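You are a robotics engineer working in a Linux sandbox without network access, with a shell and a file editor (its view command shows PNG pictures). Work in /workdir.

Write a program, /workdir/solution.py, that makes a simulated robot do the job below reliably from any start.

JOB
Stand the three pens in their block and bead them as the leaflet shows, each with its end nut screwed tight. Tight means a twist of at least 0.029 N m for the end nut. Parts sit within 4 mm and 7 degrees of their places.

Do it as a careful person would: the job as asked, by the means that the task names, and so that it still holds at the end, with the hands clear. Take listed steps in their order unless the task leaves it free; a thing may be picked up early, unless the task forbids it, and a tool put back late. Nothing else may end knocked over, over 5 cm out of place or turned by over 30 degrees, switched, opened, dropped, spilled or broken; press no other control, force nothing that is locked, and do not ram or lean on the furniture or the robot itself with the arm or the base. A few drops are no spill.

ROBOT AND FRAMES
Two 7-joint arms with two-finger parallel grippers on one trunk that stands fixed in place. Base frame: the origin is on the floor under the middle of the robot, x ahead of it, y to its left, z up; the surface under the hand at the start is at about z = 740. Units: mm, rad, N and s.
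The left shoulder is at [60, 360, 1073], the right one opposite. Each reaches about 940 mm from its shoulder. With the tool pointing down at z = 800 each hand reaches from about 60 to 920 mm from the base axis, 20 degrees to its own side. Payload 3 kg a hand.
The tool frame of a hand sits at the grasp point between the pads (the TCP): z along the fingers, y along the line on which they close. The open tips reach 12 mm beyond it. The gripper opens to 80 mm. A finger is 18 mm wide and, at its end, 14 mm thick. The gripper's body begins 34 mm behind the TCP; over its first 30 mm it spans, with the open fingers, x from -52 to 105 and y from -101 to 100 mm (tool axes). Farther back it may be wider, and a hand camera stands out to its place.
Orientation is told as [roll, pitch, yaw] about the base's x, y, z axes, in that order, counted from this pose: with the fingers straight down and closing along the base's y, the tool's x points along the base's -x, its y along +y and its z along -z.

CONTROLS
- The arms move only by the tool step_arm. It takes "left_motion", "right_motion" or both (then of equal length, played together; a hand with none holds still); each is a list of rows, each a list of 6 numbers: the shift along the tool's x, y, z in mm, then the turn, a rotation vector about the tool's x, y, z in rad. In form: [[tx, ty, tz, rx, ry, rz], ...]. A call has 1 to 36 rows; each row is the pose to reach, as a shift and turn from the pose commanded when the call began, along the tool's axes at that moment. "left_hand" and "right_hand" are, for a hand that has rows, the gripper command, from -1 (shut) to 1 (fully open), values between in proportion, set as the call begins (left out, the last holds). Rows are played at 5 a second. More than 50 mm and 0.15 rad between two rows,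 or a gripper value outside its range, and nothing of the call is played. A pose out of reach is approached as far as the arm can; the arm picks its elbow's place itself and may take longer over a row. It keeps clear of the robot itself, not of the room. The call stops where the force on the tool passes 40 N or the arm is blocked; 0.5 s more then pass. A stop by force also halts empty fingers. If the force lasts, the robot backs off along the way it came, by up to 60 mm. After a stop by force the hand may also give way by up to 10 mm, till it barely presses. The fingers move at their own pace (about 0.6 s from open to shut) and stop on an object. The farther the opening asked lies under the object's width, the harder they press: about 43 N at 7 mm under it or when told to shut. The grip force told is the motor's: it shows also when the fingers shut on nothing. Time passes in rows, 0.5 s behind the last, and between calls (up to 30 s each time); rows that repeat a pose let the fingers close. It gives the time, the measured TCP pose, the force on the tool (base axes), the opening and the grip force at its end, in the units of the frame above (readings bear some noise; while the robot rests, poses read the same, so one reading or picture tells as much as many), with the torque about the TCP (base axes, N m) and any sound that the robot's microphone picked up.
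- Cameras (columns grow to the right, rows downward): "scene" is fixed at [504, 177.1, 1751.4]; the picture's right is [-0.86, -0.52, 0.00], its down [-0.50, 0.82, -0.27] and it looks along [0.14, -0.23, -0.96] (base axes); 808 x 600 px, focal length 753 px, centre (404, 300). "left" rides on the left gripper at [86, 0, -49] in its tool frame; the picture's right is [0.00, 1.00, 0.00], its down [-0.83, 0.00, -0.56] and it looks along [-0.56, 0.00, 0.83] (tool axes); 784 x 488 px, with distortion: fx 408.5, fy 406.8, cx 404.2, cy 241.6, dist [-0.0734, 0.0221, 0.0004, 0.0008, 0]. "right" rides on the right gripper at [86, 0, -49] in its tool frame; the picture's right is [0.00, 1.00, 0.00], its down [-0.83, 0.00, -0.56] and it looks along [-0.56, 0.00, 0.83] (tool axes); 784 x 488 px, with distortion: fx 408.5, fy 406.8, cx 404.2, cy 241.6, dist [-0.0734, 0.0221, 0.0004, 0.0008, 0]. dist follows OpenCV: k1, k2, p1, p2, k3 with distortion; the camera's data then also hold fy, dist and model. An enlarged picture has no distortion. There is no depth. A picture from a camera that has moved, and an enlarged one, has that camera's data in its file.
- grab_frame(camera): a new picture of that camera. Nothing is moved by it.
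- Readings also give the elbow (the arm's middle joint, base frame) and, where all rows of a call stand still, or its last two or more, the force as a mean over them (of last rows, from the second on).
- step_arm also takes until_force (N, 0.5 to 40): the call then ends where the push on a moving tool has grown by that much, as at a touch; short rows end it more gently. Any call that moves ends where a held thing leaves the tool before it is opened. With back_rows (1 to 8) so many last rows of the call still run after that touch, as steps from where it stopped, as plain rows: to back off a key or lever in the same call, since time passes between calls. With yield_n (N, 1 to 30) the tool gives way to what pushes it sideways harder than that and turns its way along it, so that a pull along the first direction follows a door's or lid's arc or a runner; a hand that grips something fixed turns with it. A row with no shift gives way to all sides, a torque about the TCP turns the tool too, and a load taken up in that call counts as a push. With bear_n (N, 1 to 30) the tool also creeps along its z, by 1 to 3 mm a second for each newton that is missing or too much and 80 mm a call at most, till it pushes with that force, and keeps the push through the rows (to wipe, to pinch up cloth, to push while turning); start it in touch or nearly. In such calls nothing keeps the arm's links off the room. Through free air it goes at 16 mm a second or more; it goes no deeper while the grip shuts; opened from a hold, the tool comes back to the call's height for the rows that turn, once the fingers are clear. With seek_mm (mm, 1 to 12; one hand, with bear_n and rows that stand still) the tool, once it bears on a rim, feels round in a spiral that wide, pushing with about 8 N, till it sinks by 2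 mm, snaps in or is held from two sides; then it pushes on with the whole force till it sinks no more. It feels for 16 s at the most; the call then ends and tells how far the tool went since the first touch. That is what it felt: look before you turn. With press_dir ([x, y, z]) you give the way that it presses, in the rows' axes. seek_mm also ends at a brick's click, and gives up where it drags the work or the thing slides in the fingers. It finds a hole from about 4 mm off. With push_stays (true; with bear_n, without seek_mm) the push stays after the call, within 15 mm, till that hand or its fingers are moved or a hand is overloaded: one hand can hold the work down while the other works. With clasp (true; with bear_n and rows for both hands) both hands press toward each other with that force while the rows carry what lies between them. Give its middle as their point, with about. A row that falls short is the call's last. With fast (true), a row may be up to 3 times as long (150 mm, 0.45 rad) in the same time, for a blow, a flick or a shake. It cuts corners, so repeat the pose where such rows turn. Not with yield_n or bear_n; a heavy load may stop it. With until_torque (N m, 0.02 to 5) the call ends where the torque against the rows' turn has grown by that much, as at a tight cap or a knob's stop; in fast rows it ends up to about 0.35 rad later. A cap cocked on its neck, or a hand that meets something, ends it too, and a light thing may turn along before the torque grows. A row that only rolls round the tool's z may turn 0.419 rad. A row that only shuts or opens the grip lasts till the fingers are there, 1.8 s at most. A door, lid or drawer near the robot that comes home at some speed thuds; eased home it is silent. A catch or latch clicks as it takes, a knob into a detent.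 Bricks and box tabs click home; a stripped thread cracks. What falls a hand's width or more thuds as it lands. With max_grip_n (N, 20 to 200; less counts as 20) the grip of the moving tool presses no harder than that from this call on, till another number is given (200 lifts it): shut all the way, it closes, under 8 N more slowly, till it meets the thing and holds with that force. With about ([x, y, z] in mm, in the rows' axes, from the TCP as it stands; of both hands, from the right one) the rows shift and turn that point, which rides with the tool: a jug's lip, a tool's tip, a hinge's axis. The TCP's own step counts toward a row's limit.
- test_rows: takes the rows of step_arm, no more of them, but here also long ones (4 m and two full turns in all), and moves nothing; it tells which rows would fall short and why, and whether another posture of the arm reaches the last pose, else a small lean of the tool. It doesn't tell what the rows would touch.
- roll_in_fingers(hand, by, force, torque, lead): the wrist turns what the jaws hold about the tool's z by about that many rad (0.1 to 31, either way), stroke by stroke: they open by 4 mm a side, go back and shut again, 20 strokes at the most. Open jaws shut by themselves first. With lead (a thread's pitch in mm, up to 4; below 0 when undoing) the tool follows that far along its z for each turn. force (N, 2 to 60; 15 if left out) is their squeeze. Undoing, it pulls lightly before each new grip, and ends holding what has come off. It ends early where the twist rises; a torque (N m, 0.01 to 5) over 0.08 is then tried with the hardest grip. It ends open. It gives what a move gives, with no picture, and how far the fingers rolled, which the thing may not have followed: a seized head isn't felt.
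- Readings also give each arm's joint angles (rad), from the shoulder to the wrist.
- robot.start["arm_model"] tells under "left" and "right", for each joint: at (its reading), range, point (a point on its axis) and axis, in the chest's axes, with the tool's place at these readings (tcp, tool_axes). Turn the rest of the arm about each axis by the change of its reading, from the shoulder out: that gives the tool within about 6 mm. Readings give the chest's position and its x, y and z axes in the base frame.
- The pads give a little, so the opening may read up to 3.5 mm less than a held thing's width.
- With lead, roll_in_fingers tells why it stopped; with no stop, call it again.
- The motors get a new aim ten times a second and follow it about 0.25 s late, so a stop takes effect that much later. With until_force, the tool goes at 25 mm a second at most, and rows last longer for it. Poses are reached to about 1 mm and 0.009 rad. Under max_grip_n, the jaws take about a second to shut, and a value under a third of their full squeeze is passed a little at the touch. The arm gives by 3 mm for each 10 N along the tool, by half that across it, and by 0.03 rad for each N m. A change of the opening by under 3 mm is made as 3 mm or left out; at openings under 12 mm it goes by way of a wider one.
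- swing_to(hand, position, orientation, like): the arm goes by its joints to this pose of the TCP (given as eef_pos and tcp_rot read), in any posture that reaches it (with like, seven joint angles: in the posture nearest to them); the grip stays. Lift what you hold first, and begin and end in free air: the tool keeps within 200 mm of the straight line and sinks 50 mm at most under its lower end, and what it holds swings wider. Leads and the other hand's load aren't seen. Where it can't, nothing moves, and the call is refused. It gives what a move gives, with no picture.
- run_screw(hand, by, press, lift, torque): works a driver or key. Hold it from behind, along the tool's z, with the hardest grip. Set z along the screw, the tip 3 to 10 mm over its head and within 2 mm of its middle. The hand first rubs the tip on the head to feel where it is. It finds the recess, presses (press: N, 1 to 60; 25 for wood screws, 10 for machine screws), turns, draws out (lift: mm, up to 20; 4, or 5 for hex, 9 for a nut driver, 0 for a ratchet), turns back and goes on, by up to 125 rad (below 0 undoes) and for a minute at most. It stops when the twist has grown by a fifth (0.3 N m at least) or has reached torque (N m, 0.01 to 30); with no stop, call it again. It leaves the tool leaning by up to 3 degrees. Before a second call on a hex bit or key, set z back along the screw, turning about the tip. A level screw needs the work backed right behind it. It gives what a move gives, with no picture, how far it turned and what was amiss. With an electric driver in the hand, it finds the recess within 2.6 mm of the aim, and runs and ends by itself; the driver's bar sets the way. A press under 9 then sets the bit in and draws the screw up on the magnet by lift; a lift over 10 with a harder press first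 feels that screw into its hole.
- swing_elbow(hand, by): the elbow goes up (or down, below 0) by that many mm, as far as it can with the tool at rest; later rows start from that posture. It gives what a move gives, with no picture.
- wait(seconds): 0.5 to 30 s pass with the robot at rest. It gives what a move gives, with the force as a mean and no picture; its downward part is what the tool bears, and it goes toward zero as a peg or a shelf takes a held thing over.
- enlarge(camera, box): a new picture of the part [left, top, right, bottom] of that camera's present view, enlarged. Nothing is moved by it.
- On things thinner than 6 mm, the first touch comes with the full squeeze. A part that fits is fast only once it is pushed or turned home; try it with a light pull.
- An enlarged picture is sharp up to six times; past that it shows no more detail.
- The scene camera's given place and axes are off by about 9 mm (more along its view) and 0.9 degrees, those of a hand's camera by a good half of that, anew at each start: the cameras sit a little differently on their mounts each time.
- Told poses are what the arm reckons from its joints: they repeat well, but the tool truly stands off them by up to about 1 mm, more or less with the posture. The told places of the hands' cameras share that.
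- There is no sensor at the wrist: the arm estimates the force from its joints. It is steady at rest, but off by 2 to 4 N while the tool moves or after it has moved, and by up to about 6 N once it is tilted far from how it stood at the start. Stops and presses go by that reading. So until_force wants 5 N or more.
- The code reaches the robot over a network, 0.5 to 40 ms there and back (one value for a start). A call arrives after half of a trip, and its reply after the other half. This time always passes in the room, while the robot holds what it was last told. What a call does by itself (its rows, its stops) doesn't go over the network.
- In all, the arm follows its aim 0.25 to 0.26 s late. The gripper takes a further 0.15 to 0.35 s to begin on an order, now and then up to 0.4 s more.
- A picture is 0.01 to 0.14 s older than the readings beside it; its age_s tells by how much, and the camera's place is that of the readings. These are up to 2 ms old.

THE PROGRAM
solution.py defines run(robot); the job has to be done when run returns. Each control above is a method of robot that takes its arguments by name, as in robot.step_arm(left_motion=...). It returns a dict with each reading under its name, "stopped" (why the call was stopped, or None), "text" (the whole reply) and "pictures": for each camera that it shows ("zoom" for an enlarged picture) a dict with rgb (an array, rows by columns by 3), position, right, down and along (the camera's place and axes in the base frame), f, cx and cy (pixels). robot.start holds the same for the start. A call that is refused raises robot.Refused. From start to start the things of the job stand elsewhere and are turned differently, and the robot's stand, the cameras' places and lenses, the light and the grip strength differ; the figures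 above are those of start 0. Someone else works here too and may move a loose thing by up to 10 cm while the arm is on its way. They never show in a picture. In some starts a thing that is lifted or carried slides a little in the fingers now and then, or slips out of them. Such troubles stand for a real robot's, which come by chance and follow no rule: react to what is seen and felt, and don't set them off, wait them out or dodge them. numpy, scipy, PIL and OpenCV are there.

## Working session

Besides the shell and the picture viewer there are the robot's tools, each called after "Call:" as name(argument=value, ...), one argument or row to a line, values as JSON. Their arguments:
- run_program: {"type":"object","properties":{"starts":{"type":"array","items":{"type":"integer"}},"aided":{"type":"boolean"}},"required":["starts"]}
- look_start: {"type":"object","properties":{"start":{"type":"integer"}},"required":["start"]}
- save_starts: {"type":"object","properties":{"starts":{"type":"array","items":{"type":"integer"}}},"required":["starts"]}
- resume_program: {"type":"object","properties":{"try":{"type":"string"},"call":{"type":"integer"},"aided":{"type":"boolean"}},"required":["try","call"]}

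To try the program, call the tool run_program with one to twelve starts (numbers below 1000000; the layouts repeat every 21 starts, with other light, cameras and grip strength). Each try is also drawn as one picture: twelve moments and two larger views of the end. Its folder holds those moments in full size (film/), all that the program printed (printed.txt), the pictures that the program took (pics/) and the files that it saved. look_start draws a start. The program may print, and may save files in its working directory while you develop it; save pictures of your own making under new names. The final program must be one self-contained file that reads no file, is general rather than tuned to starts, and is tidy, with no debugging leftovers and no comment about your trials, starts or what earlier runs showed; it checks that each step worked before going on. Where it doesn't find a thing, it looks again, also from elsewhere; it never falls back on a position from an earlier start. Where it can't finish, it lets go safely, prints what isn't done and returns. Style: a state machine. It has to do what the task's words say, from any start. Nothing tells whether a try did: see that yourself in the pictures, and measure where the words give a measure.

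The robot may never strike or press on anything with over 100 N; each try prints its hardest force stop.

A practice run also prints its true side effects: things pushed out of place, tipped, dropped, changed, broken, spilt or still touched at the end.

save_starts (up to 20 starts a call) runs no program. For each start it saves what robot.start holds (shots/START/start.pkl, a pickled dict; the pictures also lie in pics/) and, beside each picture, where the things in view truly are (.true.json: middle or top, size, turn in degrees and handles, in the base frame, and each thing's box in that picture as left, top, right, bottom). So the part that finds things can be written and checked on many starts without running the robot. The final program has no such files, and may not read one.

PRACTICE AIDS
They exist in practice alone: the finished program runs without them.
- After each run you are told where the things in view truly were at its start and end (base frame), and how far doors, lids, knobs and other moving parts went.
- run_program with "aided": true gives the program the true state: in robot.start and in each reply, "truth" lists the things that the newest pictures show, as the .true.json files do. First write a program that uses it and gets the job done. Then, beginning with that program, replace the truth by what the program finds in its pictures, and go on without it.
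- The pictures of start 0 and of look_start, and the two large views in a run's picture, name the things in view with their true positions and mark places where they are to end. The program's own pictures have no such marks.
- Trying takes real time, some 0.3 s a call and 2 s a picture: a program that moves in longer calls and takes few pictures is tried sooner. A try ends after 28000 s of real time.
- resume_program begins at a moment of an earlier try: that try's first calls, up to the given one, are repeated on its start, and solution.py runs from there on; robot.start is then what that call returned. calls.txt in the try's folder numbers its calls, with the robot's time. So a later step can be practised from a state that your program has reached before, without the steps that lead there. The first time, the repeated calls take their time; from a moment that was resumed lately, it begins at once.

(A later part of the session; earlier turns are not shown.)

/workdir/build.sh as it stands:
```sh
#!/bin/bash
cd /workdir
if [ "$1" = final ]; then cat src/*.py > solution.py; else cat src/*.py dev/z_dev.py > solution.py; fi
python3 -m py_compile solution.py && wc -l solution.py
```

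```bash
cd /workdir && sed -n 331,617p src/g_job.py; cat dev/z_dev.py
```

```text
        if missing:
            return self.miss(", ".join(missing))
        self.misses = 0
        return self.choose

    def miss(self, what):
        print(f"Not found: {what}")
        self.misses += 1
        return self.survey if self.misses < 2 * len(SURVEYS) else self.finish

    def choose(self):
        """Picks the next step of the job."""
        table, block = self.table, self.table.block
        table.site = (block.p, block.R) if any(pen.placed for pen in table.pens) else table.choose_site()
        grasp = next(filter(None, map(table.freeing_grasp, filter(table.wedged, table.loose(table.parts)))), None)
        if grasp:
            return self.errand(grasp, self.set_down)
        awkward = [part for part in table.loose(table.parts) if not table.threading_grasp(part, table.site)]
        grasp = self.first_to_move(awkward)
        if grasp:
            return self.errand(grasp, self.set_down)
        if table.site[0] is not block.p:
            footprint = balls_of("block", *table.site)
            in_the_way = [part for part in table.loose(table.parts) if gap_on_table(part.balls(), footprint) < 5]
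            return self.errand(self.first_to_move(in_the_way or [block]), self.set_down)
        for thing in table.loose(table.from_the_right() + table.parts):
            grasp = table.threading_grasp(thing) if isinstance(thing, Part) else next(table.grasps(thing), None)
            if grasp and isinstance(thing, Part):
                return self.errand(grasp, self.thread)
            if grasp:
                clearing = self.first_to_move(table.under_hand(grasp))
                return self.errand(clearing, self.set_down) if clearing else self.errand(grasp, self.insert)
            grasp = self.first_to_move([part for part in table.loose(table.parts) if norm(part.p - thing.anchor) < 48])
            if grasp is None and thing.leeway < MOST_LEEWAY:
                thing.leeway += 3
                return self.choose
            return self.errand(grasp, self.set_down)
        return self.check_all if all(pen.tight for pen in table.pens) else self.hold_pen

    def first_to_move(self, things):
        """A grasp for the first of some things that can be put in a better place, or None."""
        return next(filter(None, (self.table.moving_grasp(thing) for thing in things if thing.moves < MOST_MOVES)), None)

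    def errand(self, grasp, purpose):
        if grasp is None:
            raise Setback("there is no way to take hold of the next thing")
        self.grasp, self.purpose = grasp, purpose
        return self.fetch

    def fetch(self):
        """Hovers over a thing, checks that it is still there, and grips it."""
        plan, arm, thing = self.grasp, self.grasp.arm, self.grasp.thing
        shape = SHAPES[thing.kind]
        if plan.hold_down:
            self.press_board(self.table.other(arm), *plan.hold_down)
        else:
            self.use(arm)
        arm.grip(plan.opening)
        arm.travel(plan.p + (150 if thing.kind == "block" else HOVER) * UP, plan.R)
        p, thing.p = thing.p, None
        if in_sight(p + thing.R @ shape.middle, arm.p, arm.R, self.table.obstacles()):
            views = [arm.look(p + shape.corners @ thing.R.T, 8)]
            p, _, agreement = locate(shape, views, p, [thing.R], (4, 4, 0), [2, 2, 0.3, 0, 0, 0])
            if agreement < AGREEMENT[thing.kind] - 0.05:
                raise Setback(f"the {thing} is not where it was")
        goal = p - plan.R @ plan.offset
        arm.go(goal + LIFT * UP, plan.R, rest=1)
        on_board = isinstance(thing, Part) and self.table.floor_under(p) > TABLE
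        self.board_seen = self.board_agreement(arm) if on_board else 0
        hindered = arm.move(goal, plan.R, until_force=10) and arm.p[2] > goal[2] + 2.5
        if not hindered:
            arm.settle(goal)
            arm.grip(0, max_grip_n=25 if isinstance(thing, Part) else 200)
        if hindered or not holds(arm, thing):
            thing.fumbles += 1
            arm.shunned += [(plan.p, plan.R)] * isinstance(thing, Part)
            raise Setback(f"the fingers did not get hold of the {thing}")
        thing.p, thing.moves = p, thing.moves + 1
        self.grasp = arm.load = Grasp(arm, thing, arm.p, arm.R)
        self.grasp.offset[1] = 0
        return self.lift

    def lift(self):
        """Notes how the thing sits in the fingers, lifts it and checks that it alone has come up."""
        grasp, arm, thing = self.grasp, self.grasp.arm, self.grasp.thing
        if thing.kind != "block":
            slid, _, agreement = self.in_hand(grasp)
            if agreement > AGREEMENT[thing.kind] and thing.kind == "pen":
                grasp.offset += slid
            elif agreement > AGREEMENT[thing.kind] and norm(slid) < 3:
                grasp.bias = slid
        arm.go(grasp.p + LIFT * UP, pace=4 if self.board_seen else 15, rest=1)
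        thing.stuck = self.board_seen > 0.3 and self.board_agreement(arm) < 0.7 * self.board_seen
        self.use(arm)
        if thing.stuck:
            raise Setback(f"the board comes up with the {thing}")
        self.check_hold(grasp)
        return self.purpose

    def set_down(self):
        """Sets the held bead, nut or block down in a better place and looks how it has come to lie."""
        grasp, thing = self.grasp, self.grasp.thing
        pose = self.table.setting_down(grasp)
        if pose is None:
            raise Setback(f"there is no room for the {thing}")
        self.lower(grasp, *pose)
        if thing.kind == "block":
            thing.p, thing.R = at_height(thing.p, TABLE), turn(UP * np.radians(azimuth_of(thing.R[:, 0])))
            self.measure_block()
        else:
            spot, thing.p = thing.p, None
            self.identify_parts(spot, [thing], [])
        return self.survey if thing.p is None else self.choose

    def insert(self):
        """Turns the held pen upright and stands it in its hole; where the tip meets the block, it tries beside."""
        grasp, arm, pen, table = self.grasp, self.grasp.arm, self.grasp.thing, self.table
        approach, back = table.approach(), -60 * heading(table.approach())
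        for p, R in table.turning_poses(grasp):
            if arm.is_at(p, arm.R):
                arm.swing(p, R)
            else:
                self.carry(grasp, p, R)
                arm.go(p, R)
        p, R = grasp.pose(table.seat(pen) + (HOLE_DEPTH + 20) * UP + back, approach)
        self.carry(grasp, p - NARROW_BASE * R[:, 1], R)
        self.fit_block(arm.stereo(p, R, NARROW_BASE, table.block.p + SHAPES["block"].corners @ table.block.R.T))
        mouth = table.seat(pen) + HOLE_DEPTH * UP
        arm.go(*grasp.pose(mouth + 20 * UP + back, approach))
        for shift in (0, 0, 5, -5):
            self.check_hold(grasp)
            arm.go(*grasp.pose(mouth + 20 * UP, approach))
            p, R = grasp.pose(mouth + 4 * UP + shift * heading(approach), approach)
            arm.go(p, R)
            arm.settle(p)
            if arm.move(p - (4 + INSERT_DEPTH) * UP, R, until_force=7, pace=4) and grasp.place[2] < mouth[2] - 6:
                if arm.move(p - (4 + INSERT_DEPTH) * UP, R, until_force=6, pace=3):     # the barrel rests on the rim
                    arm.play(np.zeros((3, 6)), bear_n=9, seek_mm=2, press_dir=(-UP @ arm.R).tolist())
            if mouth[2] - grasp.place[2] > INSERT_DEPTH - 6:
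                break
            arm.go(at_height(arm.p, p[2] + 16), pace=8, rest=1)
        else:
            raise Setback(f"the {pen} does not go into its hole")
        pen.p = None
        arm.grip(grasp.opening)
        arm.move(arm.p + 12 * UP)
        self.let_go(arm)
        views = arm.stereo(at_height(arm.p, mouth[2] + 66), arm.R, NARROW_BASE, None)
        self.fit_block(views)
        pen.placed = has_colour(views, table.seat(pen) + 63 * UP, pen.colour) and self.sight(pen, views, 0, 2)
        if not pen.placed:
            raise Setback(f"the {pen} does not stand in its hole")
        print(f"The {pen} stands.")
        return self.choose

    def thread(self):
        """Takes the held bead or nut over its pen's rod, lowers it along the rod and lets it go."""
        grasp, arm, part = self.grasp, self.grasp.arm, self.grasp.thing
        pen, layer, half = part.pen, part.layer, HALF_HEIGHT[part.kind]
        for attempt in range(3):
            azimuth = self.table.threading_azimuth(grasp)
            if azimuth is None or abs(grasp.upright_tilt) > 45:
                return self.set_down
            p, R = grasp.viewing_pose(self.table.seat(pen), azimuth)
            self.carry(grasp, p - NARROW_BASE * R[:, 1], R)
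            span = self.table.seat(pen) + np.outer((SEATS[layer] - 30, PEN_LENGTH), UP)
            if not self.sight(pen, arm.stereo(p, R, NARROW_BASE, span, 14), layer, 2):
                raise Setback(f"the rod of the {pen} is not where it was")
            self.check_hold(grasp)
            arm.go(*grasp.pose(pen.point(PEN_LENGTH + half + 14), azimuth))
            p, R = grasp.pose(pen.point(PEN_LENGTH + half + 3), azimuth)
            arm.go(p, R)
            arm.settle(p)
            end, _ = grasp.pose(pen.point(part.release), azimuth)
            stopped = arm.move(end, R, until_force=7, pace=1.5 if part.kind == "nut" else 4)
            if not stopped or grasp.place[2] - pen.point(PEN_LENGTH)[2] < (7 if part.kind == "nut" else -5):
                break
            lowest = arm.p
            arm.go(lowest + 12 * UP, rest=1)
            if layer and not self.shows_on(pen, layer - 1, [arm.look(pen.point(SEATS[layer - 1]), 22)]):
                arm.go(lowest + UP, pace=3)         # the pen came along, so the part is on its rod after all
                break
            arm.go(p + 15 * UP)
        else:
            raise Setback(f"the {part} does not go onto the rod")
        part.p = None
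        self.let_go(arm)
        part.placed = self.shows_on(pen, layer, [arm.look(pen.point(SEATS[layer]), 22)])
        if not part.placed:
            raise Setback(f"the {part} does not show on the {pen}")
        print(f"The {part} is on the {pen}.")
        return self.choose

    def hold_pen(self):
        """The left hand grips a pen's barrel from the side and sets it upright."""
        pen, left = self.table.next_to_tighten(), self.left
        p, R = self.table.holding_pose(pen)
        standby = p - STANDBY * R[:, 2] + 25 * UP
        if not is_level(left.R):
            self.use(left).travel(standby - 30 * R[:, 1], R)
        left.grip(30)
        if not self.sight(pen, left.stereo(standby, R, 30, self.table.seat(pen) + np.outer((40, 160), UP)), 4, 5):
            raise Setback(f"the {pen} is not where it was")
        lean, pivot = pointing(pen.axis), pen.point(HOLE_DEPTH - 10)
        upright = pivot + p - self.table.seat(pen) - (HOLE_DEPTH - 10) * UP
        leaning = pivot + lean @ (upright - pivot)
        left.go(leaning - 40 * R[:, 2], lean @ R)
        left.go(leaning, lean @ R, pace=10)
        left.settle(leaning)
        left.grip(0, max_grip_n=25)
        self.check_width(left, pen)
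        left.go(upright, R, pace=1, rest=1)
        return self.tighten

    def tighten(self):
        """The right hand runs the nut down in long strokes, then turns it till the twist is reached."""
        pen, right = self.table.next_to_tighten(), self.right
        nut = self.table.seat(pen) + SEATS[3] * UP
        R = tool(azimuth_of(nut - right.shoulder))
        p = nut + 46 * UP + 25 * R[:, 1]
        right.grip(22)
        right.travel(p + NARROW_BASE * R[:, 1], R)
        nut, _, agreement = locate(SHAPES["nut"], right.stereo(p, R, -NARROW_BASE, nut, 20), nut, [np.eye(3)],
                                   (7, 7, 3), [2, 2, 1.5, 0, 0, 0])
        if agreement < AGREEMENT["nut"] - 0.05:
            raise Setback(f"the nut does not show on the {pen}")
        right.go(nut + 40 * UP, R)
        right.roll(STROKE_START - right.joints[6])
        level = tool(attitude(right.R)[0])
        right.go(nut + 6.5 * UP, level, pace=10)
        right.settle(nut + 6.5 * UP)
        for stroke in range(STROKES):
            right.grip(0, max_grip_n=20)
            self.check_width(right, pen.parts[3])
            if stroke == 0:
                right.play([[0, 0, 1, 0, 0, 0]])
            right.roll(STROKE)
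            right.grip(22)
            right.roll(-STROKE if stroke < STROKES - 1 else -STROKE / 2)
        for _ in range(8):
            reply = right.read(self.robot.roll_in_fingers(hand="right", by=6.3, force=15, torque=TWIST, lead=PITCH))
            if "twist" in (reply["stopped"] or "") and reply["fingers rolled"] < 0.5:
                break
        else:
            raise Setback(f"the nut on the {pen} does not get tight")
        pen.tight = True
        print(f"The nut on the {pen} is tight.")
        right.go(at_height(right.p, SWING_Z - 20))
        self.let_go(self.left)
        return self.choose

    def check_all(self):
        """Looks at each pen once more."""
        for pen in self.table.pens:
            self.review(pen)
        if not all(part.placed for part in self.table.parts):
            raise Setback("not all of the parts show on the pens")
        return self.finish

    def recover(self):
        """Frees the hands and has the table surveyed again."""
        for arm in (self.right, self.left):
            self.put_back(arm)
            self.let_go(arm)
            arm.park()
        return self.survey

    def finish(self):
        """Takes the hands clear and tells what is not done."""
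        steps = (self.put_back, self.put_down, self.let_go, Arm.park)
        for arm, step in itertools.product((self.right, self.left), steps):
            try:
                step(arm)
            except (Setback, self.robot.Refused) as trouble:
                print(f"While leaving: {trouble}")
        undone = []
        for pen in self.table.pens:
            lacking = ", ".join(str(part) for part in pen.parts if not part.placed)
            if not pen.placed or lacking or not pen.tight:
                fault = "does not stand" if not pen.placed else f"lacks its {lacking}" if lacking else "has a loose nut"
                undone.append(f"the {pen} {fault}")
        print("Not done: " + "; ".join(undone) if undone else "The three pens are beaded and their nuts are tight.")


def run(robot):
    job = Job(robot)
    job.run(job.survey)


# ======================= development harness (not part of the final program)
import pickle as _pk, time as _time, traceback as _tb
np.set_printoptions(precision=1, suppress=True, linewidth=200)
_LOG = open('dev_log.txt', 'w'); _S = dict(t=0.0, n=0, truth={}, pics=[])
def _log(*a):
    print(f"[{_S['n']} {_S['t']:.0f}s]", *a, file=_LOG); _LOG.flush()
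class _Robot:
    def __init__(s, r): s.r = r; s.start = r.start; s.Refused = r.Refused
    def __getattr__(s, k):
        f = getattr(s.r, k)
        def call(**kw):
            _S['n'] += 1
            try: r = f(**kw)
            except s.Refused as e: _log('  REFUSED', k, e, np.array(kw.get('position', 0))); raise
            _S['t'] = r.get('time', _S['t']); _S['text'] = r['text']
            for l in r['text'].split('\n'):
                if 'out of reach' in l or 'slid' in l or 'slip' in l: _log('  NOTE', l[:220])
            if r.get('stopped'): _log('  STOP', k, str(r['stopped']).replace('the force on the tool changed by as much as was asked; the commanded pose now lies on the row', 'until_force')[:150].split("'s line")[0], np.array(r['left_eef_pos' if 'left_motion' in kw else 'right_eef_pos']))
            for l in r['text'].split('\n'):
                if 'sound' in l.lower() or 'heard' in l.lower(): _log('  SOUND', l[:150])
            if 'seek_mm' in kw: _log('  seek', [l for l in r['text'].split('\n') if not l.startswith(('left_', 'right_', 'chest', 'time'))], np.array(r['left_eef_pos']))
            if _S.get('verbose') and k == 'step_arm': _log('  at', *[np.array(r[a + b]) for a in ('left', 'right') for b in ('_eef_pos', '_ft_force')])
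            if kw.get('max_grip_n'): _log('  grip', r[('left' if 'left_motion' in kw else 'right') + '_gripper_width']) if kw['max_grip_n'] > 20 else 0
            if k == 'roll_in_fingers': _log('  roll', r.get('fingers rolled'), r.get('strokes'), np.array(r['right_eef_pos']))
            if r.get('truth'): _S['truth'] = r['truth']
            return r
        return call
def _near(p):
    T = _S['truth']
    if not T: return ''
    t = min(T, key=lambda t: norm(np.subtract(t['centre'], p)))
    return f"| {t['name']} err {p - t['centre']} tilt {t['tilt']}"
_locate, _recognise, _fit, _look = locate, recognise, fit, Arm.look
def locate(shape, views, p, *a):
    q, R, g = _locate(shape, views, p, *a); m = q + R @ shape.middle
    _log('  locate', len(views), m, 'moved', q - p, 'axis', (R[:, 2] * 100), 'agree %.2f' % g, _near(m)); return q, R, g
def recognise(kind, views, p):
    q, R, g = _recognise(kind, views, p)
    _log('  recognise', kind, q, 'moved', q - p, 'axis', R[:, 2] * 100, 'agree %.2f' % g, _near(q)); return q, R, g
def fit(shape, views, p, R, *a, **k):
    q, Q, g = _fit(shape, views, p, R, *a, **k)
    if shape in (SHAPES['block'], SHAPES['board']): _log('  fit', len(views), q, 'moved', q - p, 'az %.1f share %.2f' % (azimuth_of(Q[:, 0]), g), views[0].arm.mount * [1, 1, 1, 1e3, 1e3, 1e3, 1e3] if k else '')
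    return q, Q, g
_ba = Job.board_agreement
def _ba2(self, arm):
    g = _ba(self, arm); _log('  board %.2f' % g); return g
Job.board_agreement = _ba2
def _look2(self, *a):
    v = _look(self, *a); _S['pics'].append(dict(n=_S['n'], side=self.side, p=v.p, R=v.R, told=v.told, f=v.told_f, centre=v.centre, opening=v.opening, mount=self.mount.copy(), gains=self.gains.copy())); return v
Arm.look = _look2
_move = Arm.move
def _move2(self, p, R=None, *a, **k):
    p0 = self.p; s = _move(self, p, R, *a, **k)
    if not s and norm(self.p - p) > 3: _log('  off', self.side, p, 'by', self.p - p, 'way', p - p0, k, 'q4 %.2f' % self.joints[3], [l for l in _S['text'].split('\n') if l.startswith(self.side + '_ft_force')])
    return s
Arm.move = _move2
import os as _os, gzip as _gz
class _P(_pk.Pickler):
    def persistent_id(s, o):
        if isinstance(o, type) and globals().get(o.__name__) is o and o.__name__ in ('Job', 'Arm', 'Table', 'Thing', 'Part', 'Pen', 'Grasp'): return o.__name__
        if isinstance(o, _Robot): return 'robot'
        if isinstance(o, View): return 'view'
class _U(_pk.Unpickler):
    def persistent_load(s, k): return _S['robot'] if k == 'robot' else None if k == 'view' else globals()[k]
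def _dump(job, name):
    _os.makedirs('states', exist_ok=True)
    st = job.robot.start; small = {k: st[k] for k in ('arm_model', 'chest position')}
    small['pictures'] = {k: dict(v, rgb=np.zeros(v['rgb'].shape[:2] + (0,))) for k, v in st['pictures'].items()}
    with _gz.open('states/%d_%s.pkl' % (_S['n'], name), 'wb', 1) as fh: _P(fh).dump((job, small))
def _wrap(name):
    f = getattr(Job, name)
    def g(self):
        if name not in ('find_fixtures', 'find_pens', 'find_parts', 'calibrate'): _dump(self, name)
        t0 = _time.process_time(); gr = self.grasp
        if name == 'fetch': _S['verbose'] = bool(gr.hold_down)
        if _S.get('until') and _S['n'] > _S['until']: raise RuntimeError('enough')
        _log(name, f"{gr.thing} {gr.arm.side} {gr.p} {np.array(attitude(gr.R))} off {gr.offset}" if name in ('fetch', 'thread', 'insert', 'set_down') else '')
        try: return f(self)
        except (Setback, self.robot.Refused) as e: _log('SETBACK', str(e)[:200]); raise
        finally:
            if _time.process_time() - t0 > 8: _log('  cpu %.0f' % (_time.process_time() - t0))
            if _time.process_time() > 1200: raise RuntimeError('too slow')
            _pk.dump(_S['pics'], open('pics.pkl', 'wb'))
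            if name == 'find_parts':
                T = self.table
                _pk.dump(dict(things=[(t.p, t.R, t.placed) for t in [T.block, T.board, T.cradle] + T.pens + T.parts], inside=T.inside, leaflet=T.leaflet), open('table%d.pkl' % self.setbacks, 'wb'))
    g.__name__ = name; setattr(Job, name, g)
for _n in 'survey find_fixtures calibrate find_pens find_parts choose fetch lift set_down insert thread hold_pen tighten check_all recover finish'.split(): _wrap(_n)
def _resume(robot, path):
    _S['robot'] = rb = _Robot(robot); job, small = _U(_gz.open(path)).load()
    rb.start = dict(robot.start); rb.start.update(small); base = _os.path.basename(path)[:-4].split('_', 1)
    for a in job.arms: a.read(robot.start)
    _S['n'] = int(base[0]); job.setbacks = MOST_SETBACKS - 2
    if job.grasp: vars(job.grasp).setdefault('hold_down', None)
    fresh = Job(rb)
    for t in [job.table.block] + job.table.pens + job.table.parts: vars(t).setdefault('fumbles', 0); vars(t).setdefault('leeway', 0); vars(t).setdefault('stuck', False)
    for new, old in ((fresh, job), (fresh.table, job.table), (fresh.left, job.left), (fresh.right, job.right)):
        for k, v in vars(new).items():
            if not hasattr(old, k): setattr(old, k, v)
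    return job, getattr(job, base[1])
def run(robot):
    try:
        if robot.start['time'] < 1: job = Job(_Robot(robot)); job.run(job.survey)
        else:
            w = open('/workdir/dev/resume.txt').read().split() + ['0']
            job, state = _resume(robot, w[0])
            if w[1] == 'exp': exec(open('/workdir/dev/exp.py').read(), dict(globals(), job=job))
            else: _S['until'] = int(w[1]); job.run(state)
    except Exception: _log(_tb.format_exc()); print(_tb.format_exc()[-150:])
```

```bash
cd /workdir && ./build.sh && cp -r src /tmp/src_038
```

```text
1916 solution.py
```

Call:
run_program(
  starts=[65,76],
  aided=true,
)

```text
start 65: the program ran to its end; ended at 1455 s after 1084 calls; force stops 0; side effects: none; picture: runs/038_start65/film.png
truly, at the start (base frame, mm): pen block middle [740.0, 60.0, 763.0], turned -90.0 degrees; pink pen middle [716.0, 352.0, 759.0], turned -85.0 degrees; white round bead middle [616.0, -182.0, 750.0], turned -64.0 degrees; red diamond bead middle [640.0, -121.0, 750.0], turned -36.0 degrees; yellow round bead middle [842.0, -4.0, 750.0], turned -24.0 degrees; teal pen middle [720.0, 301.0, 759.0], turned -85.0 degrees; blue barrel bead middle [787.0, -376.0, 750.0], turned -138.0 degrees; white diamond bead middle [827.0, -75.0, 750.0], turned 94.0 degrees; green round bead middle [660.0, -35.0, 750.0], turned 77.0 degrees; black pen middle [712.0, 401.0, 759.0], turned -85.0 degrees; orange round bead middle [832.0, -399.0, 750.0], turned 154.0 degrees; purple barrel bead middle [601.0, -21.0, 750.0], turned -171.0 degrees; pink diamond bead middle [706.0, -240.0, 758.0], turned -88.0 degrees; end nut middle [756.0, -238.0, 756.0], turned -88.0 degrees; end nut middle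 [754.0, -190.0, 756.0], turned -88.0 degrees; end nut middle [800.0, -270.0, 754.0], turned -89.0 degrees
truly, at the end (base frame, mm): pen block middle [637.0, 40.0, 763.0], turned -82.0 degrees; pink pen middle [626.0, 110.0, 822.0], turned -90.0 degrees; white round bead middle [625.0, 110.0, 840.0], turned -66.0 degrees; red diamond bead middle [625.0, 111.0, 860.0], turned -57.0 degrees; yellow round bead middle [888.0, -25.0, 750.0], turned -24.0 degrees; teal pen middle [636.0, 40.0, 822.0], turned -74.0 degrees; blue barrel bead middle [637.0, 40.0, 840.0], turned -105.0 degrees; white diamond bead middle [637.0, 40.0, 860.0], turned 84.0 degrees; green round bead middle [626.0, -241.0, 750.0], turned 77.0 degrees; black pen middle [645.0, -31.0, 822.0], turned -138.0 degrees; orange round bead middle [645.0, -32.0, 840.0], turned -176.0 degrees; purple barrel bead middle [645.0, -33.0, 860.0], turned -161.0 degrees; pink diamond bead middle [706.0, -240.0, 758.0], turned -88.0 degrees; end nut middle [756.0, -238.0, 756.0], turned -88.0 degrees; end nut middle [754.0, -190.0, 756.0], turned -88.0 degrees; end nut middle [705.0, -360.0, 748.0], turned -112.0 degrees
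Setback in fetch: the yellow round bead is not where it was
Setback in insert: the left arm did not get to [760. 180. 870.]: stopped in row 2 (left hand): the held thing left the tool; the commanded pose is now the measured one
The black pen stands.
The teal pen stands.
The pink pen stands.
The white round bead is on the pink pen.
The blue barrel bead is on the teal pen.
The orange round bead is on the black pen.
The red diamond bead is on the pink pen.
The white diamond bead is on the teal pen.
The purple barrel bead is on the black pen.
Setback in choose: there is no way to take hold of the next thing
Setback in choose: there is no way to take hold of the next thing
Setback in choose: there is no way to take hold of the next thing
Setback in choose: there is no way to take hold of the next thing
Setback in choose: there is no way to take hold of the next thing
Setback in choose: there is no way to take hold of the next thing
Setback in choose: there is no way to take hold of the next thing
Setback in choose: there is no way to take hold of the next thing
Setback in choose: there is no way to take hold of the next thing
Setback in choose: there is no way to take hold of the next thing
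Setback in choose: there is no way to take hold of the next thing
Not done: the pink pen lacks its yellow round bead, steel nut; the teal pen lacks its green round bead, steel nut; the black pen lacks its pink diamond bead, steel nut

start 76: the program ran to its end; ended at 895 s after 665 calls; force stops 0; side effects: bp pink pen on the floor; picture: runs/038_start76/film.png
truly, at the start (base frame, mm): pen block middle [752.0, -101.0, 763.0], turned 7.0 degrees; pink pen middle [713.0, 133.0, 759.0], turned -108.0 degrees; white round bead middle [778.0, -462.0, 750.0], turned 108.0 degrees; red diamond bead middle [827.0, 0.0, 750.0], turned 162.0 degrees; yellow round bead middle [594.0, -167.0, 750.0], turned 98.0 degrees; teal pen middle [697.0, 84.0, 759.0], turned -108.0 degrees; blue barrel bead middle [575.0, -347.0, 750.0], turned -149.0 degrees; white diamond bead middle [663.0, -15.0, 750.0], turned 26.0 degrees; green round bead middle [873.0, -147.0, 750.0], turned -41.0 degrees; black pen middle [728.0, 180.0, 759.0], turned -108.0 degrees; orange round bead middle [647.0, -400.0, 750.0], turned -51.0 degrees; purple barrel bead middle [577.0, -110.0, 750.0], turned -130.0 degrees; pink diamond bead middle [729.0, -313.0, 758.0], turned -72.0 degrees; end nut middle [793.0, -306.0, 756.0], turned -95.0 degrees; end nut middle [797.0, -258.0, 756.0], turned -95.0 degrees; end nut middle [838.0, -358.0, 756.0], turned -95.0 degrees
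truly, at the end (base frame, mm): pen block middle [662.0, -83.0, 763.0], turned -68.0 degrees; pink pen middle [923.0, 364.0, 5.0], turned 133.0 degrees; white round bead middle [778.0, -462.0, 750.0], turned 108.0 degrees; red diamond bead middle [827.0, 0.0, 750.0], turned 162.0 degrees; yellow round bead middle [594.0, -167.0, 750.0], turned 98.0 degrees; teal pen middle [661.0, -83.0, 822.0], turned -61.0 degrees; blue barrel bead middle [575.0, -347.0, 750.0], turned -149.0 degrees; white diamond bead middle [586.0, 139.0, 750.0], turned 56.0 degrees; green round bead middle [628.0, -339.0, 750.0], turned -123.0 degrees; black pen middle [688.0, -147.0, 822.0], turned -75.0 degrees; orange round bead middle [647.0, -400.0, 750.0], turned -51.0 degrees; purple barrel bead middle [577.0, -110.0, 750.0], turned -130.0 degrees; pink diamond bead middle [729.0, -313.0, 758.0], turned -72.0 degrees; end nut middle [793.0, -306.0, 756.0], turned -95.0 degrees; end nut middle [797.0, -258.0, 756.0], turned -95.0 degrees; end nut middle [838.0, -358.0, 756.0], turned -95.0 degrees
The black pen stands.
The teal pen stands.
Setback in insert: the left arm did not get to [561.   1. 885.]: stopped in row 18 (left hand): the held thing left the tool; the commanded pose is now the measured one
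Not found: the pink pen
Not found: the pink pen
Not found: the pink pen
Not found: the pink pen
Not found: the pink pen
Not found: the pink pen
Not found: the pink pen
Not found: the pink pen
Not done: the pink pen does not stand; the teal pen lacks its blue barrel bead, white diamond bead, green round bead, steel nut; the black pen lacks its orange round bead, purple barrel bead, pink diamond bead, steel nut
```

```bash
cd /workdir && grep -n "SETBACK" runs/038_start76/dev_log.txt | head; grep -n "SETBACK" runs/038_start65/dev_log.txt | head -4; cat dev/lg.py
```

```text
136:[402 554s] SETBACK the left arm did not get to [561.   1. 885.]: stopped in row 18 (left hand): the held thing left the tool; the commanded pose is now the measured one
101:[311 413s] SETBACK the yellow round bead is not where it was
128:[370 496s] SETBACK the left arm did not get to [760. 180. 870.]: stopped in row 2 (left hand): the held thing left the tool; the commanded pose is now the measured one
264:[707 902s] SETBACK there is no way to take hold of the next thing
289:[748 958s] SETBACK there is no way to take hold of the next thing
#!/usr/bin/env python3
import sys,re,glob
# lg.py run_start from to [regex]
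d=glob.glob('/workdir/runs/'+sys.argv[1].replace('_','_start'))[0]
lo,hi=int(sys.argv[2]),int(sys.argv[3]); rx=sys.argv[4] if len(sys.argv)>4 else ''
on=False
for l in open(d+'/dev_log.txt'):
    m=re.match(r'\[(\d+) ',l)
    if m: on=lo<=int(m[1])<=hi
    if on and re.search(rx,l):
        l=re.sub(r'\s+',' ',l).replace('[ ','[').replace(' ]',']').replace('-0. ','0 ').replace('. ',' ').replace('.]',']').replace('axis [0 0 100]','up').replace(' bead','').replace('moved','mv').replace('agree ','').replace('locate','loc').replace('recognise','rec').replace(' tilt',' t')
        print(l[:int(sys.argv[5]) if len(sys.argv)>5 else 200])
```

```bash
cd /workdir && python3 dev/lg.py 038_76 300 410 '' 220; echo; sed -n '370,404p' runs/038_start76/calls.txt | cut -c1-200
```

```text
[305 419s] loc 2 [626.7 -338.1 749.7] mv [-0.1 -0.1 0] up 0.88 | green round err [-1.3 0.9 -0.3] t 180 
[305 419s] rec round [626.7 -338.1 749.7] mv [-2.4 -1.6 -0.8] up 0.88 | green round err [-1.3 0.9 -0.3] t 180 
[305 419s] choose 
[305 419s] fetch black pen left [712.1 185.5 763] [-18.8 -11.5] off [-55.6 0 13.8] 
[311 433s] loc 1 [730.4 179.2 761.3] mv [2.8 -1 0] axis [94.7 -32.2 0.9] 0.79 | black pen err [2.4 -0.8 2.3] t 90 
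[315 438s] grip 9.9 
[315 438s] lift 
[316 438s] loc 1 [747.4 173.4 760.5] mv [0.4 -0.4 0.1] axis [94.7 -32.2 -0.2] 0.78 | black pen err [19.4 -6.6 1.5] t 90 
[318 440s] loc 1 [747 173.7 790.5] mv [-0.1 0 1.4] axis [94.7 -32.2 -0.8] 0.72 | black pen err [19 -6.3 0.5] t 90 
[318 440s] insert black pen left [715 184.7 762.7] [-18.8 -11.3] off [-54.9 0.3 14.1] 
[329 456s] fit 2 [661.1 -81.9 741.2] mv [0.3 -0.2 2.6] az -67.8 share 0.82 
[329 456s] loc 2 [661.1 -81.9 764.4] mv [0.3 -0.2 2.6] up 0.92 | pen block err [0.1 1.1 1.4] t 0 
[331 458s] loc 1 [632.2 -170.1 897.7] mv [-1.8 0.6 -0.1] axis [1.9 -0.9 100] 0.74 | black pen err [0.2 -0.1 19.7] t 0 
[337 465s] STOP step_arm stopped in row 8 (left hand): until_force [685.4 -147.7 828.7] 
[345 472s] fit 2 [660.7 -81.4 741.1] mv [-0.5 0.5 -0.1] az -68.1 share 0.78 
[345 472s] loc 2 [660.7 -81.4 764.3] mv [-0.5 0.5 -0.1] up 0.87 | pen block err [-0.3 0.6 1.3] t 0 
[345 472s] loc 2 [686.5 -147 843.4] mv [-1.6 -0.5 0.8] axis [1.4 -0.1 100] 0.74 | black pen err [-0.5 0 21.4] t 0 
[345 472s] choose 
[345 472s] fetch teal pen left [680.2 89.6 763.1] [-18.7 -11.7] off [-55.5 0 13.9] 
[350 483s] loc 1 [698.9 83.1 761.2] mv [3.3 -1.2 0] axis [94.7 -32.1 0.6] 0.82 | teal pen err [1.9 -0.9 2.2] t 90 
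[354 488s] grip 9.9 
[354 488s] lift 
[355 488s] loc 1 [715.7 77.3 760.6] mv [0.3 -0.2 2] axis [94.7 -32.1 -2.3] 0.77 | teal pen err [18.7 -6.7 0.6] t 90 
[357 489s] loc 1 [714.4 77.6 790.3] mv [-0.3 0.1 1.3] axis [94.7 -32.1 -0.8] 0.68 | teal pen err [18.4 -6.4 1.3] t 90 
[357 489s] insert teal pen left [684 88.2 763.6] [-18.6 -11.7] off [-55.6 0.1 15.1] 
[368 506s] fit 2 [660.4 -81.7 740.8] mv [-0.2 -0.3 -0.3] az -68.0 share 0.78 
[368 506s] loc 2 [660.4 -81.7 764] mv [-0.2 -0.3 -0.3] up 0.84 | pen block err [-0.6 0.3 1] t 0 
[370 508s] loc 1 [605.3 -103.9 897.3] mv [-0.9 0.1 -0.2] axis [1.5 -0.6 100] 0.76 | teal pen err [0.3 0.1 20.3] t 1 
[374 513s] STOP step_arm stopped in row 7 (left hand): until_force [658.6 -82.7 830.7] 
[375 514s] STOP step_arm stopped in row 3 (left hand): until_force [658.7 -82.8 830.7] 
[376 518s] STOP step_arm stopped in row 3 (left hand): it sank and bears again, or is held from two sides; the commanded pose is now the measured one [659.3 -84 808.7] 
[376 518s] seek ["left joints allow a turn about the tool's z of: [2.967, -2.793]", 'the left tool went since the first touch: [0.9, -0.8, -22.0]', 'stopped in row 3 (left hand): it sank and bears again, or is held from 
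[383 524s] fit 2 [661.9 -82.2 740.4] mv [1.4 -0.5 -0.3] az -68.1 share 0.69 
[383 524s] loc 2 [661.9 -82.2 763.6] mv [1.4 -0.5 -0.3] up 0.82 | pen block err [-0.1 0.8 0.6] t 0 
[383 524s] loc 2 [661 -83.2 843] mv [-1.9 -0.8 1.1] axis [1.1 -0.3 100] 0.78 | teal pen err [0 -0.2 21] t 0 
[383 524s] choose 
[383 524s] fetch pink pen left [696.4 137.8 763.1] [-18.7 -11.6] off [-55.5 0 14] 
[388 534s] loc 1 [714.1 130.1 761.1] mv [2.3 -2.5 0] axis [94.7 -32 0.7] 0.78 | pink pen err [2.1 -0.9 2.1] t 90 
[392 539s] grip 9.9 
[392 539s] lift 
[393 539s] loc 1 [731.2 124.4 760.3] mv [0.6 0.1 1.2] axis [94.7 -32 -1.6] 0.73 | pink pen err [19.2 -6.6 1.3] t 90 
[395 540s] loc 1 [730.8 123.7 790.6] mv [-0.3 0.1 0.5] axis [94.7 -32.1 0.2] 0.64 | pink pen err [18.8 -6.3 0.6] t 90 
[395 540s] insert pink pen left [698.9 135.5 762.7] [-18.3 -11.4] off [-55.1 -0.3 14.3] 
[402 554s] STOP step_arm stopped in row 18 (left hand): the held thing left the tool; the commanded pose is now the measured one [558.4 0.8 883.7] 
[402 554s] SETBACK the left arm did not get to [561 1 885]: stopped in row 18 (left hand): the held thing left the tool; the commanded pose is now the measured one 
[402 554s] recover 
[403 556s] SOUND heard: thud, thud, thud 
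[410 565s] survey 

370 507.9 s enlarge
371 509.0 s step_arm
372 509.9 s step_arm
373 510.8 s step_arm
374 512.7 s step_arm
375 513.7 s step_arm
376 518.3 s step_arm
377 519.6 s step_arm
378 520.4 s step_arm
379 521.7 s step_arm
380 522.8 s step_arm
381 522.8 s enlarge
382 524.1 s step_arm
383 524.1 s enlarge
384 527.4 s step_arm
385 528.5 s step_arm
386 532.1 s swing_to
387 534.0 s step_arm
388 534.0 s enlarge
389 535.1 s step_arm
390 536.8 s step_arm
391 537.8 s step_arm
392 539.1 s step_arm
393 539.1 s enlarge
394 540.5 s step_arm
395 540.5 s enlarge
396 541.3 s step_arm
397 543.8 s step_arm
398 544.7 s step_arm
399 547.1 s swing_to
400 549.5 s swing_to
401 550.3 s step_arm
402 554.3 s step_arm
403 555.6 s step_arm
404 556.8 s step_arm
```

```bash
cd /workdir && python3 dev/lg.py 038_65 295 372 '' 200; echo ...; python3 dev/lg.py 038_65 690 750 '' 200 | tail -32
```

```text
[305 401s] fit 2 [636.6 38.8 740.4] mv [0.4 0 0.4] az -82.1 share 0.76 
[305 401s] loc 2 [636.6 38.8 763.6] mv [0.4 0 0.4] up 0.95 | pen block err [0.6 -0.2 0.6] t 0 
[305 401s] choose 
[305 401s] fetch yellow round right [838.9 -2.9 756.5] [0 34] off [-1.8 0 5.9] 
[311 413s] loc 1 [844.6 1.1 750.6] mv [3.9 4 -0] up 0.04 | yellow round err [-43.4 26.1 0.6] t 0 
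[311 413s] SETBACK the yellow round is not where it was 
[311 413s] recover 
[316 421s] survey 
[331 436s] find_fixtures 
[331 436s] find_pens 
[331 436s] fit 6 [755 -213.1 740] mv [-1 0.9 -0] az -87.6 share 0.73 
[335 445s] fit 2 [636.5 38.7 740.1] mv [1.5 1.7 0.1] az -81.9 share 0.64 
[335 445s] loc 2 [636.5 38.7 763.3] mv [-1.5 -1.3 0.1] up 0.95 | pen block err [0.5 -0.3 0.3] t 0 
[339 450s] loc 2 [714 351.5 761.5] mv [-1.4 -2 7.1] axis [99.7 7.9 0.6] 0.73 | pink pen err [-2 -0.5 2.5] t 90 
[339 450s] loc 2 [669.5 347.8 761.9] mv [0.9 -2.1 6.3] axis [-99.6 -8.9 2.2] 0.38 | pink pen err [-46.5 -4.2 2.9] t 90 
[343 456s] loc 2 [718.1 300.7 761.3] mv [-1.3 -0.9 6.7] axis [99.7 8 0.8] 0.73 | teal pen err [-1.9 -0.3 2.3] t 90 
[343 456s] loc 2 [674.1 297 760.9] mv [1.6 -1.3 6.3] axis [-99.7 -8.3 0.9] 0.39 | teal pen err [-45.9 -4 1.9] t 90 
[347 460s] loc 2 [711.1 401.4 760.4] mv [-0.3 -2 5.6] axis [99.7 7.8 1.2] 0.66 | black pen err [-0.9 0.4 1.4] t 90 
[347 460s] loc 2 [667.3 397.5 760.5] mv [2.6 -2.3 4.2] axis [-99.5 -9 3.2] 0.34 | black pen err [-44.7 -3.5 1.5] t 90 
[347 460s] find_parts 
[353 469s] loc 2 [887.4 -24.3 749.5] mv [0.2 0.1 -0.3] up 0.89 | yellow round err [-0.6 0.7 -0.5] t 0 
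[353 469s] rec round [887.4 -24.3 749.5] mv [3.4 1.7 -3.5] up 0.89 | yellow round err [-0.6 0.7 -0.5] t 0 
[353 469s] choose 
[353 469s] fetch black pen left [695 400.1 763] [4.5 -11.3] off [-55.5 0 14.7] 
[361 486s] loc 1 [712.3 401.4 760.4] mv [1.2 0 -0] axis [99.7 7.8 1.2] 0.74 | black pen err [0.3 0.4 1.4] t 90 
[364 490s] grip 9.7 
[364 490s] lift 
[365 490s] loc 1 [729.3 402.2 759.1] mv [-0.4 -0.7 0.6] axis [99.7 7.8 -1.1] 0.80 | black pen err [17.3 0.2 0.1] t 90 
[367 491s] loc 1 [729 402.1 788.5] mv [-0.2 0 1.8] axis [99.7 7.8 -1] 0.75 | black pen err [18 1.1 -0.5] t 90 
[367 491s] insert black pen left [696.1 400 763.1] [4.2 -11.2] off [-55.6 0.7 16.1] 
[370 496s] STOP step_arm stopped in row 2 (left hand): the held thing left the tool; the commanded pose is now the measured one [759.7 180.7 870.9] 
[370 496s] SOUND heard: thud 
[370 496s] SETBACK the left arm did not get to [760 180 870]: stopped in row 2 (left hand): the held thing left the tool; the commanded pose is now the measured one 
[370 496s] recover 
...
[707 902s] loc 1 [643.6 -32.2 860.6] mv [-0.9 -0.7 -0.5] axis [-3.1 -3 99.9] 0.72 | purple barrel err [-1.4 0.8 0.6] t 2 
[707 902s] choose 
[707 902s] choose 
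[707 902s] choose 
[707 902s] choose 
[707 902s] SETBACK there is no way to take hold of the next thing 
[707 902s] recover 
[712 914s] survey 
[728 930s] find_fixtures 
[728 930s] find_pens 
[728 930s] fit 6 [754.9 -212.9 740] mv [-1.1 1.1 -0] az -87.5 share 0.73 
[732 939s] fit 2 [637.7 39.9 739.2] mv [-0.3 -0.1 -0.8] az -82.1 share 0.69 
[732 939s] loc 2 [637.7 39.9 762.4] mv [-0.3 -0.1 -0.8] up 0.80 | pen block err [0.7 -0.1 -0.6] t 0 
[736 942s] loc 2 [624.1 110.2 841.8] mv [-2 -1 1.2] axis [-2.1 2.1 100] 0.67 | white round err [-0.9 0.2 1.8] t 2 
[736 942s] loc 2 [624.3 109.8 840.5] mv [-1.2 -0.5 0.2] axis [-4.6 1.9 99.9] 0.48 | white round err [-0.7 -0.2 0.5] t 2 
[736 942s] loc 2 [623.8 110.7 860.3] mv [-0.8 0 0] axis [-4.6 1.9 99.9] 0.71 | red diamond err [-1.2 -0.3 0.3] t 2 
[736 942s] loc 2 [627.9 106.8 877.5] mv [4.2 -4.2 -2.8] axis [-4.6 1.9 99.9] 0.01 | red diamond err [2.9 -4.2 17.5] t 2 
[736 942s] loc 2 [618.9 107.1 896.7] mv [-3.9 -4.3 -2.6] axis [-4.6 1.9 99.9] 0.16 | red diamond err [-6.1 -3.9 36.7] t 2 
[740 947s] loc 2 [635.2 39.6 842.3] mv [-3.1 -0.1 1.7] axis [0.7 -0.2 100] 0.71 | blue barrel err [-1.8 -0.4 2.3] t 0 
[740 947s] loc 2 [635.3 39.6 840.8] mv [-1.4 -0.1 -0] axis [-1.9 -0.4 100] 0.64 | blue barrel err [-1.7 -0.4 0.8] t 0 
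[740 947s] loc 2 [635.5 39.5 860.8] mv [-0.7 -0.2 -0.1] axis [-1.9 -0.4 100] 0.70 | white diamond err [-1.5 -0.5 0.8] t 0 
[740 947s] loc 2 [637.4 43.8 883.4] mv [1.5 4.3 2.6] axis [-1.9 -0.4 100] 0.08 | white diamond err [0.4 3.8 23.4] t 0 
[740 947s] loc 2 [639.9 37.4 900.6] mv [4.4 -2.1 0.8] axis [-1.9 -0.4 100] 0.19 | white diamond err [2.9 -2.6 40.6] t 0 
[748 958s] loc 2 [643.7 -31.3 841.5] mv [-2.6 1.6 0.9] axis [-1 -3.7 99.9] 0.69 | orange round err [-1.3 0.7 1.5] t 2 
[748 958s] loc 2 [643.8 -31.5 839.8] mv [-1.5 -0.2 -0.3] axis [-3.7 -3.5 99.9] 0.51 | orange round err [-1.2 0.5 -0.2] t 2 
[748 958s] loc 2 [643.6 -32 860.1] mv [-1 0.1 0.1] axis [-3.7 -3.5 99.9] 0.69 | purple barrel err [-1.4 1 0.1] t 2 
[748 958s] loc 2 [645.5 -36.6 879.5] mv [1.8 -3.9 -0.5] axis [-3.7 -3.5 99.9] 0.06 | purple barrel err [0.5 -3.6 19.5] t 2 
[748 958s] loc 2 [639.7 -37.6 901] mv [-3.4 -4.2 2] axis [-3.7 -3.5 99.9] 0.19 | purple barrel err [-5.3 -4.6 41] t 2 
[748 958s] find_parts 
[748 958s] choose 
[748 958s] SETBACK there is no way to take hold of the next thing 
[748 958s] recover 
```

```bash
cd /workdir && for d in runs/*/; do f=$d/dev_log.txt; [ -f $f ] || continue; awk -v d=$d '/\] (fetch|thread|insert|set_down|lift) /{last=$0} /\] fetch /{fe=$0} /STOP.*left the tool/{s=$0; sub(/stopped in.*measured one/,"",s); print d, substr(last,1,60), "|", s}' $f; done | sed 's/  */ /g' | cut -c1-190; echo; grep -h "not where it was" runs/*/printed.txt | sort | uniq -c | sort -rn; ls runs | wc -l
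```

```text
runs/027_start13/ [255 358s] set_down green round bead right [ 872. -147.4 7 | [259 365s] STOP step_arm [ 766.8 -204.4 846.5]
runs/034_start65/ [341 446s] insert teal pen left [703.5 300.3 762.6] [ 4.6 - | [344 451s] STOP swing_to stopped (left hand): the held thing left the tool; the commanded pose is now the meas
runs/034_start68/ [338 438s] insert black pen left [684.7 342.2 763. ] [-11. - | [341 441s] STOP swing_to stopped (left hand): the held thing left the tool; the commanded pose is now the mea
runs/034_start76/ [272 358s] lift | [276 359s] STOP step_arm [ 770.3 -139.4 785.7]
runs/034_start78/ [764 960s] thread steel nut right [ 744.5 -217.6 761.5] [19 | [766 963s] STOP step_arm [720.1 -58.3 934.7]
runs/038_start65/ [367 491s] insert black pen left [696.1 400. 763.1] [ 4.2 | [370 496s] STOP step_arm [759.7 180.7 870.9]
runs/038_start76/ [395 540s] insert pink pen left [698.9 135.5 762.7] [-18.3 - | [402 554s] STOP step_arm [558.4 0.8 883.7]

      5 Setback in find_pens: the block is not where it was
      4 Setback in fetch: the yellow round bead is not where it was
      4 Setback in fetch: the steel nut is not where it was
      2 Setback in thread: the rod of the pink pen is not where it was
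      2 Setback in fetch: the white round bead is not where it was
      2 Setback in fetch: the red diamond bead is not where it was
      2 Setback in fetch: the purple barrel bead is not where it was
      2 Setback in fetch: the blue barrel bead is not where it was
      1 Setback in thread: the rod of the teal pen is not where it was
      1 Setback in thread: the rod of the black pen is not where it was
      1 Setback in insert: the block is not where it was
      1 Setback in fetch: the white diamond bead is not where it was
      1 Setback in fetch: the pen block is not where it was
      1 Setback in fetch: the green round bead is not where it was
81
```

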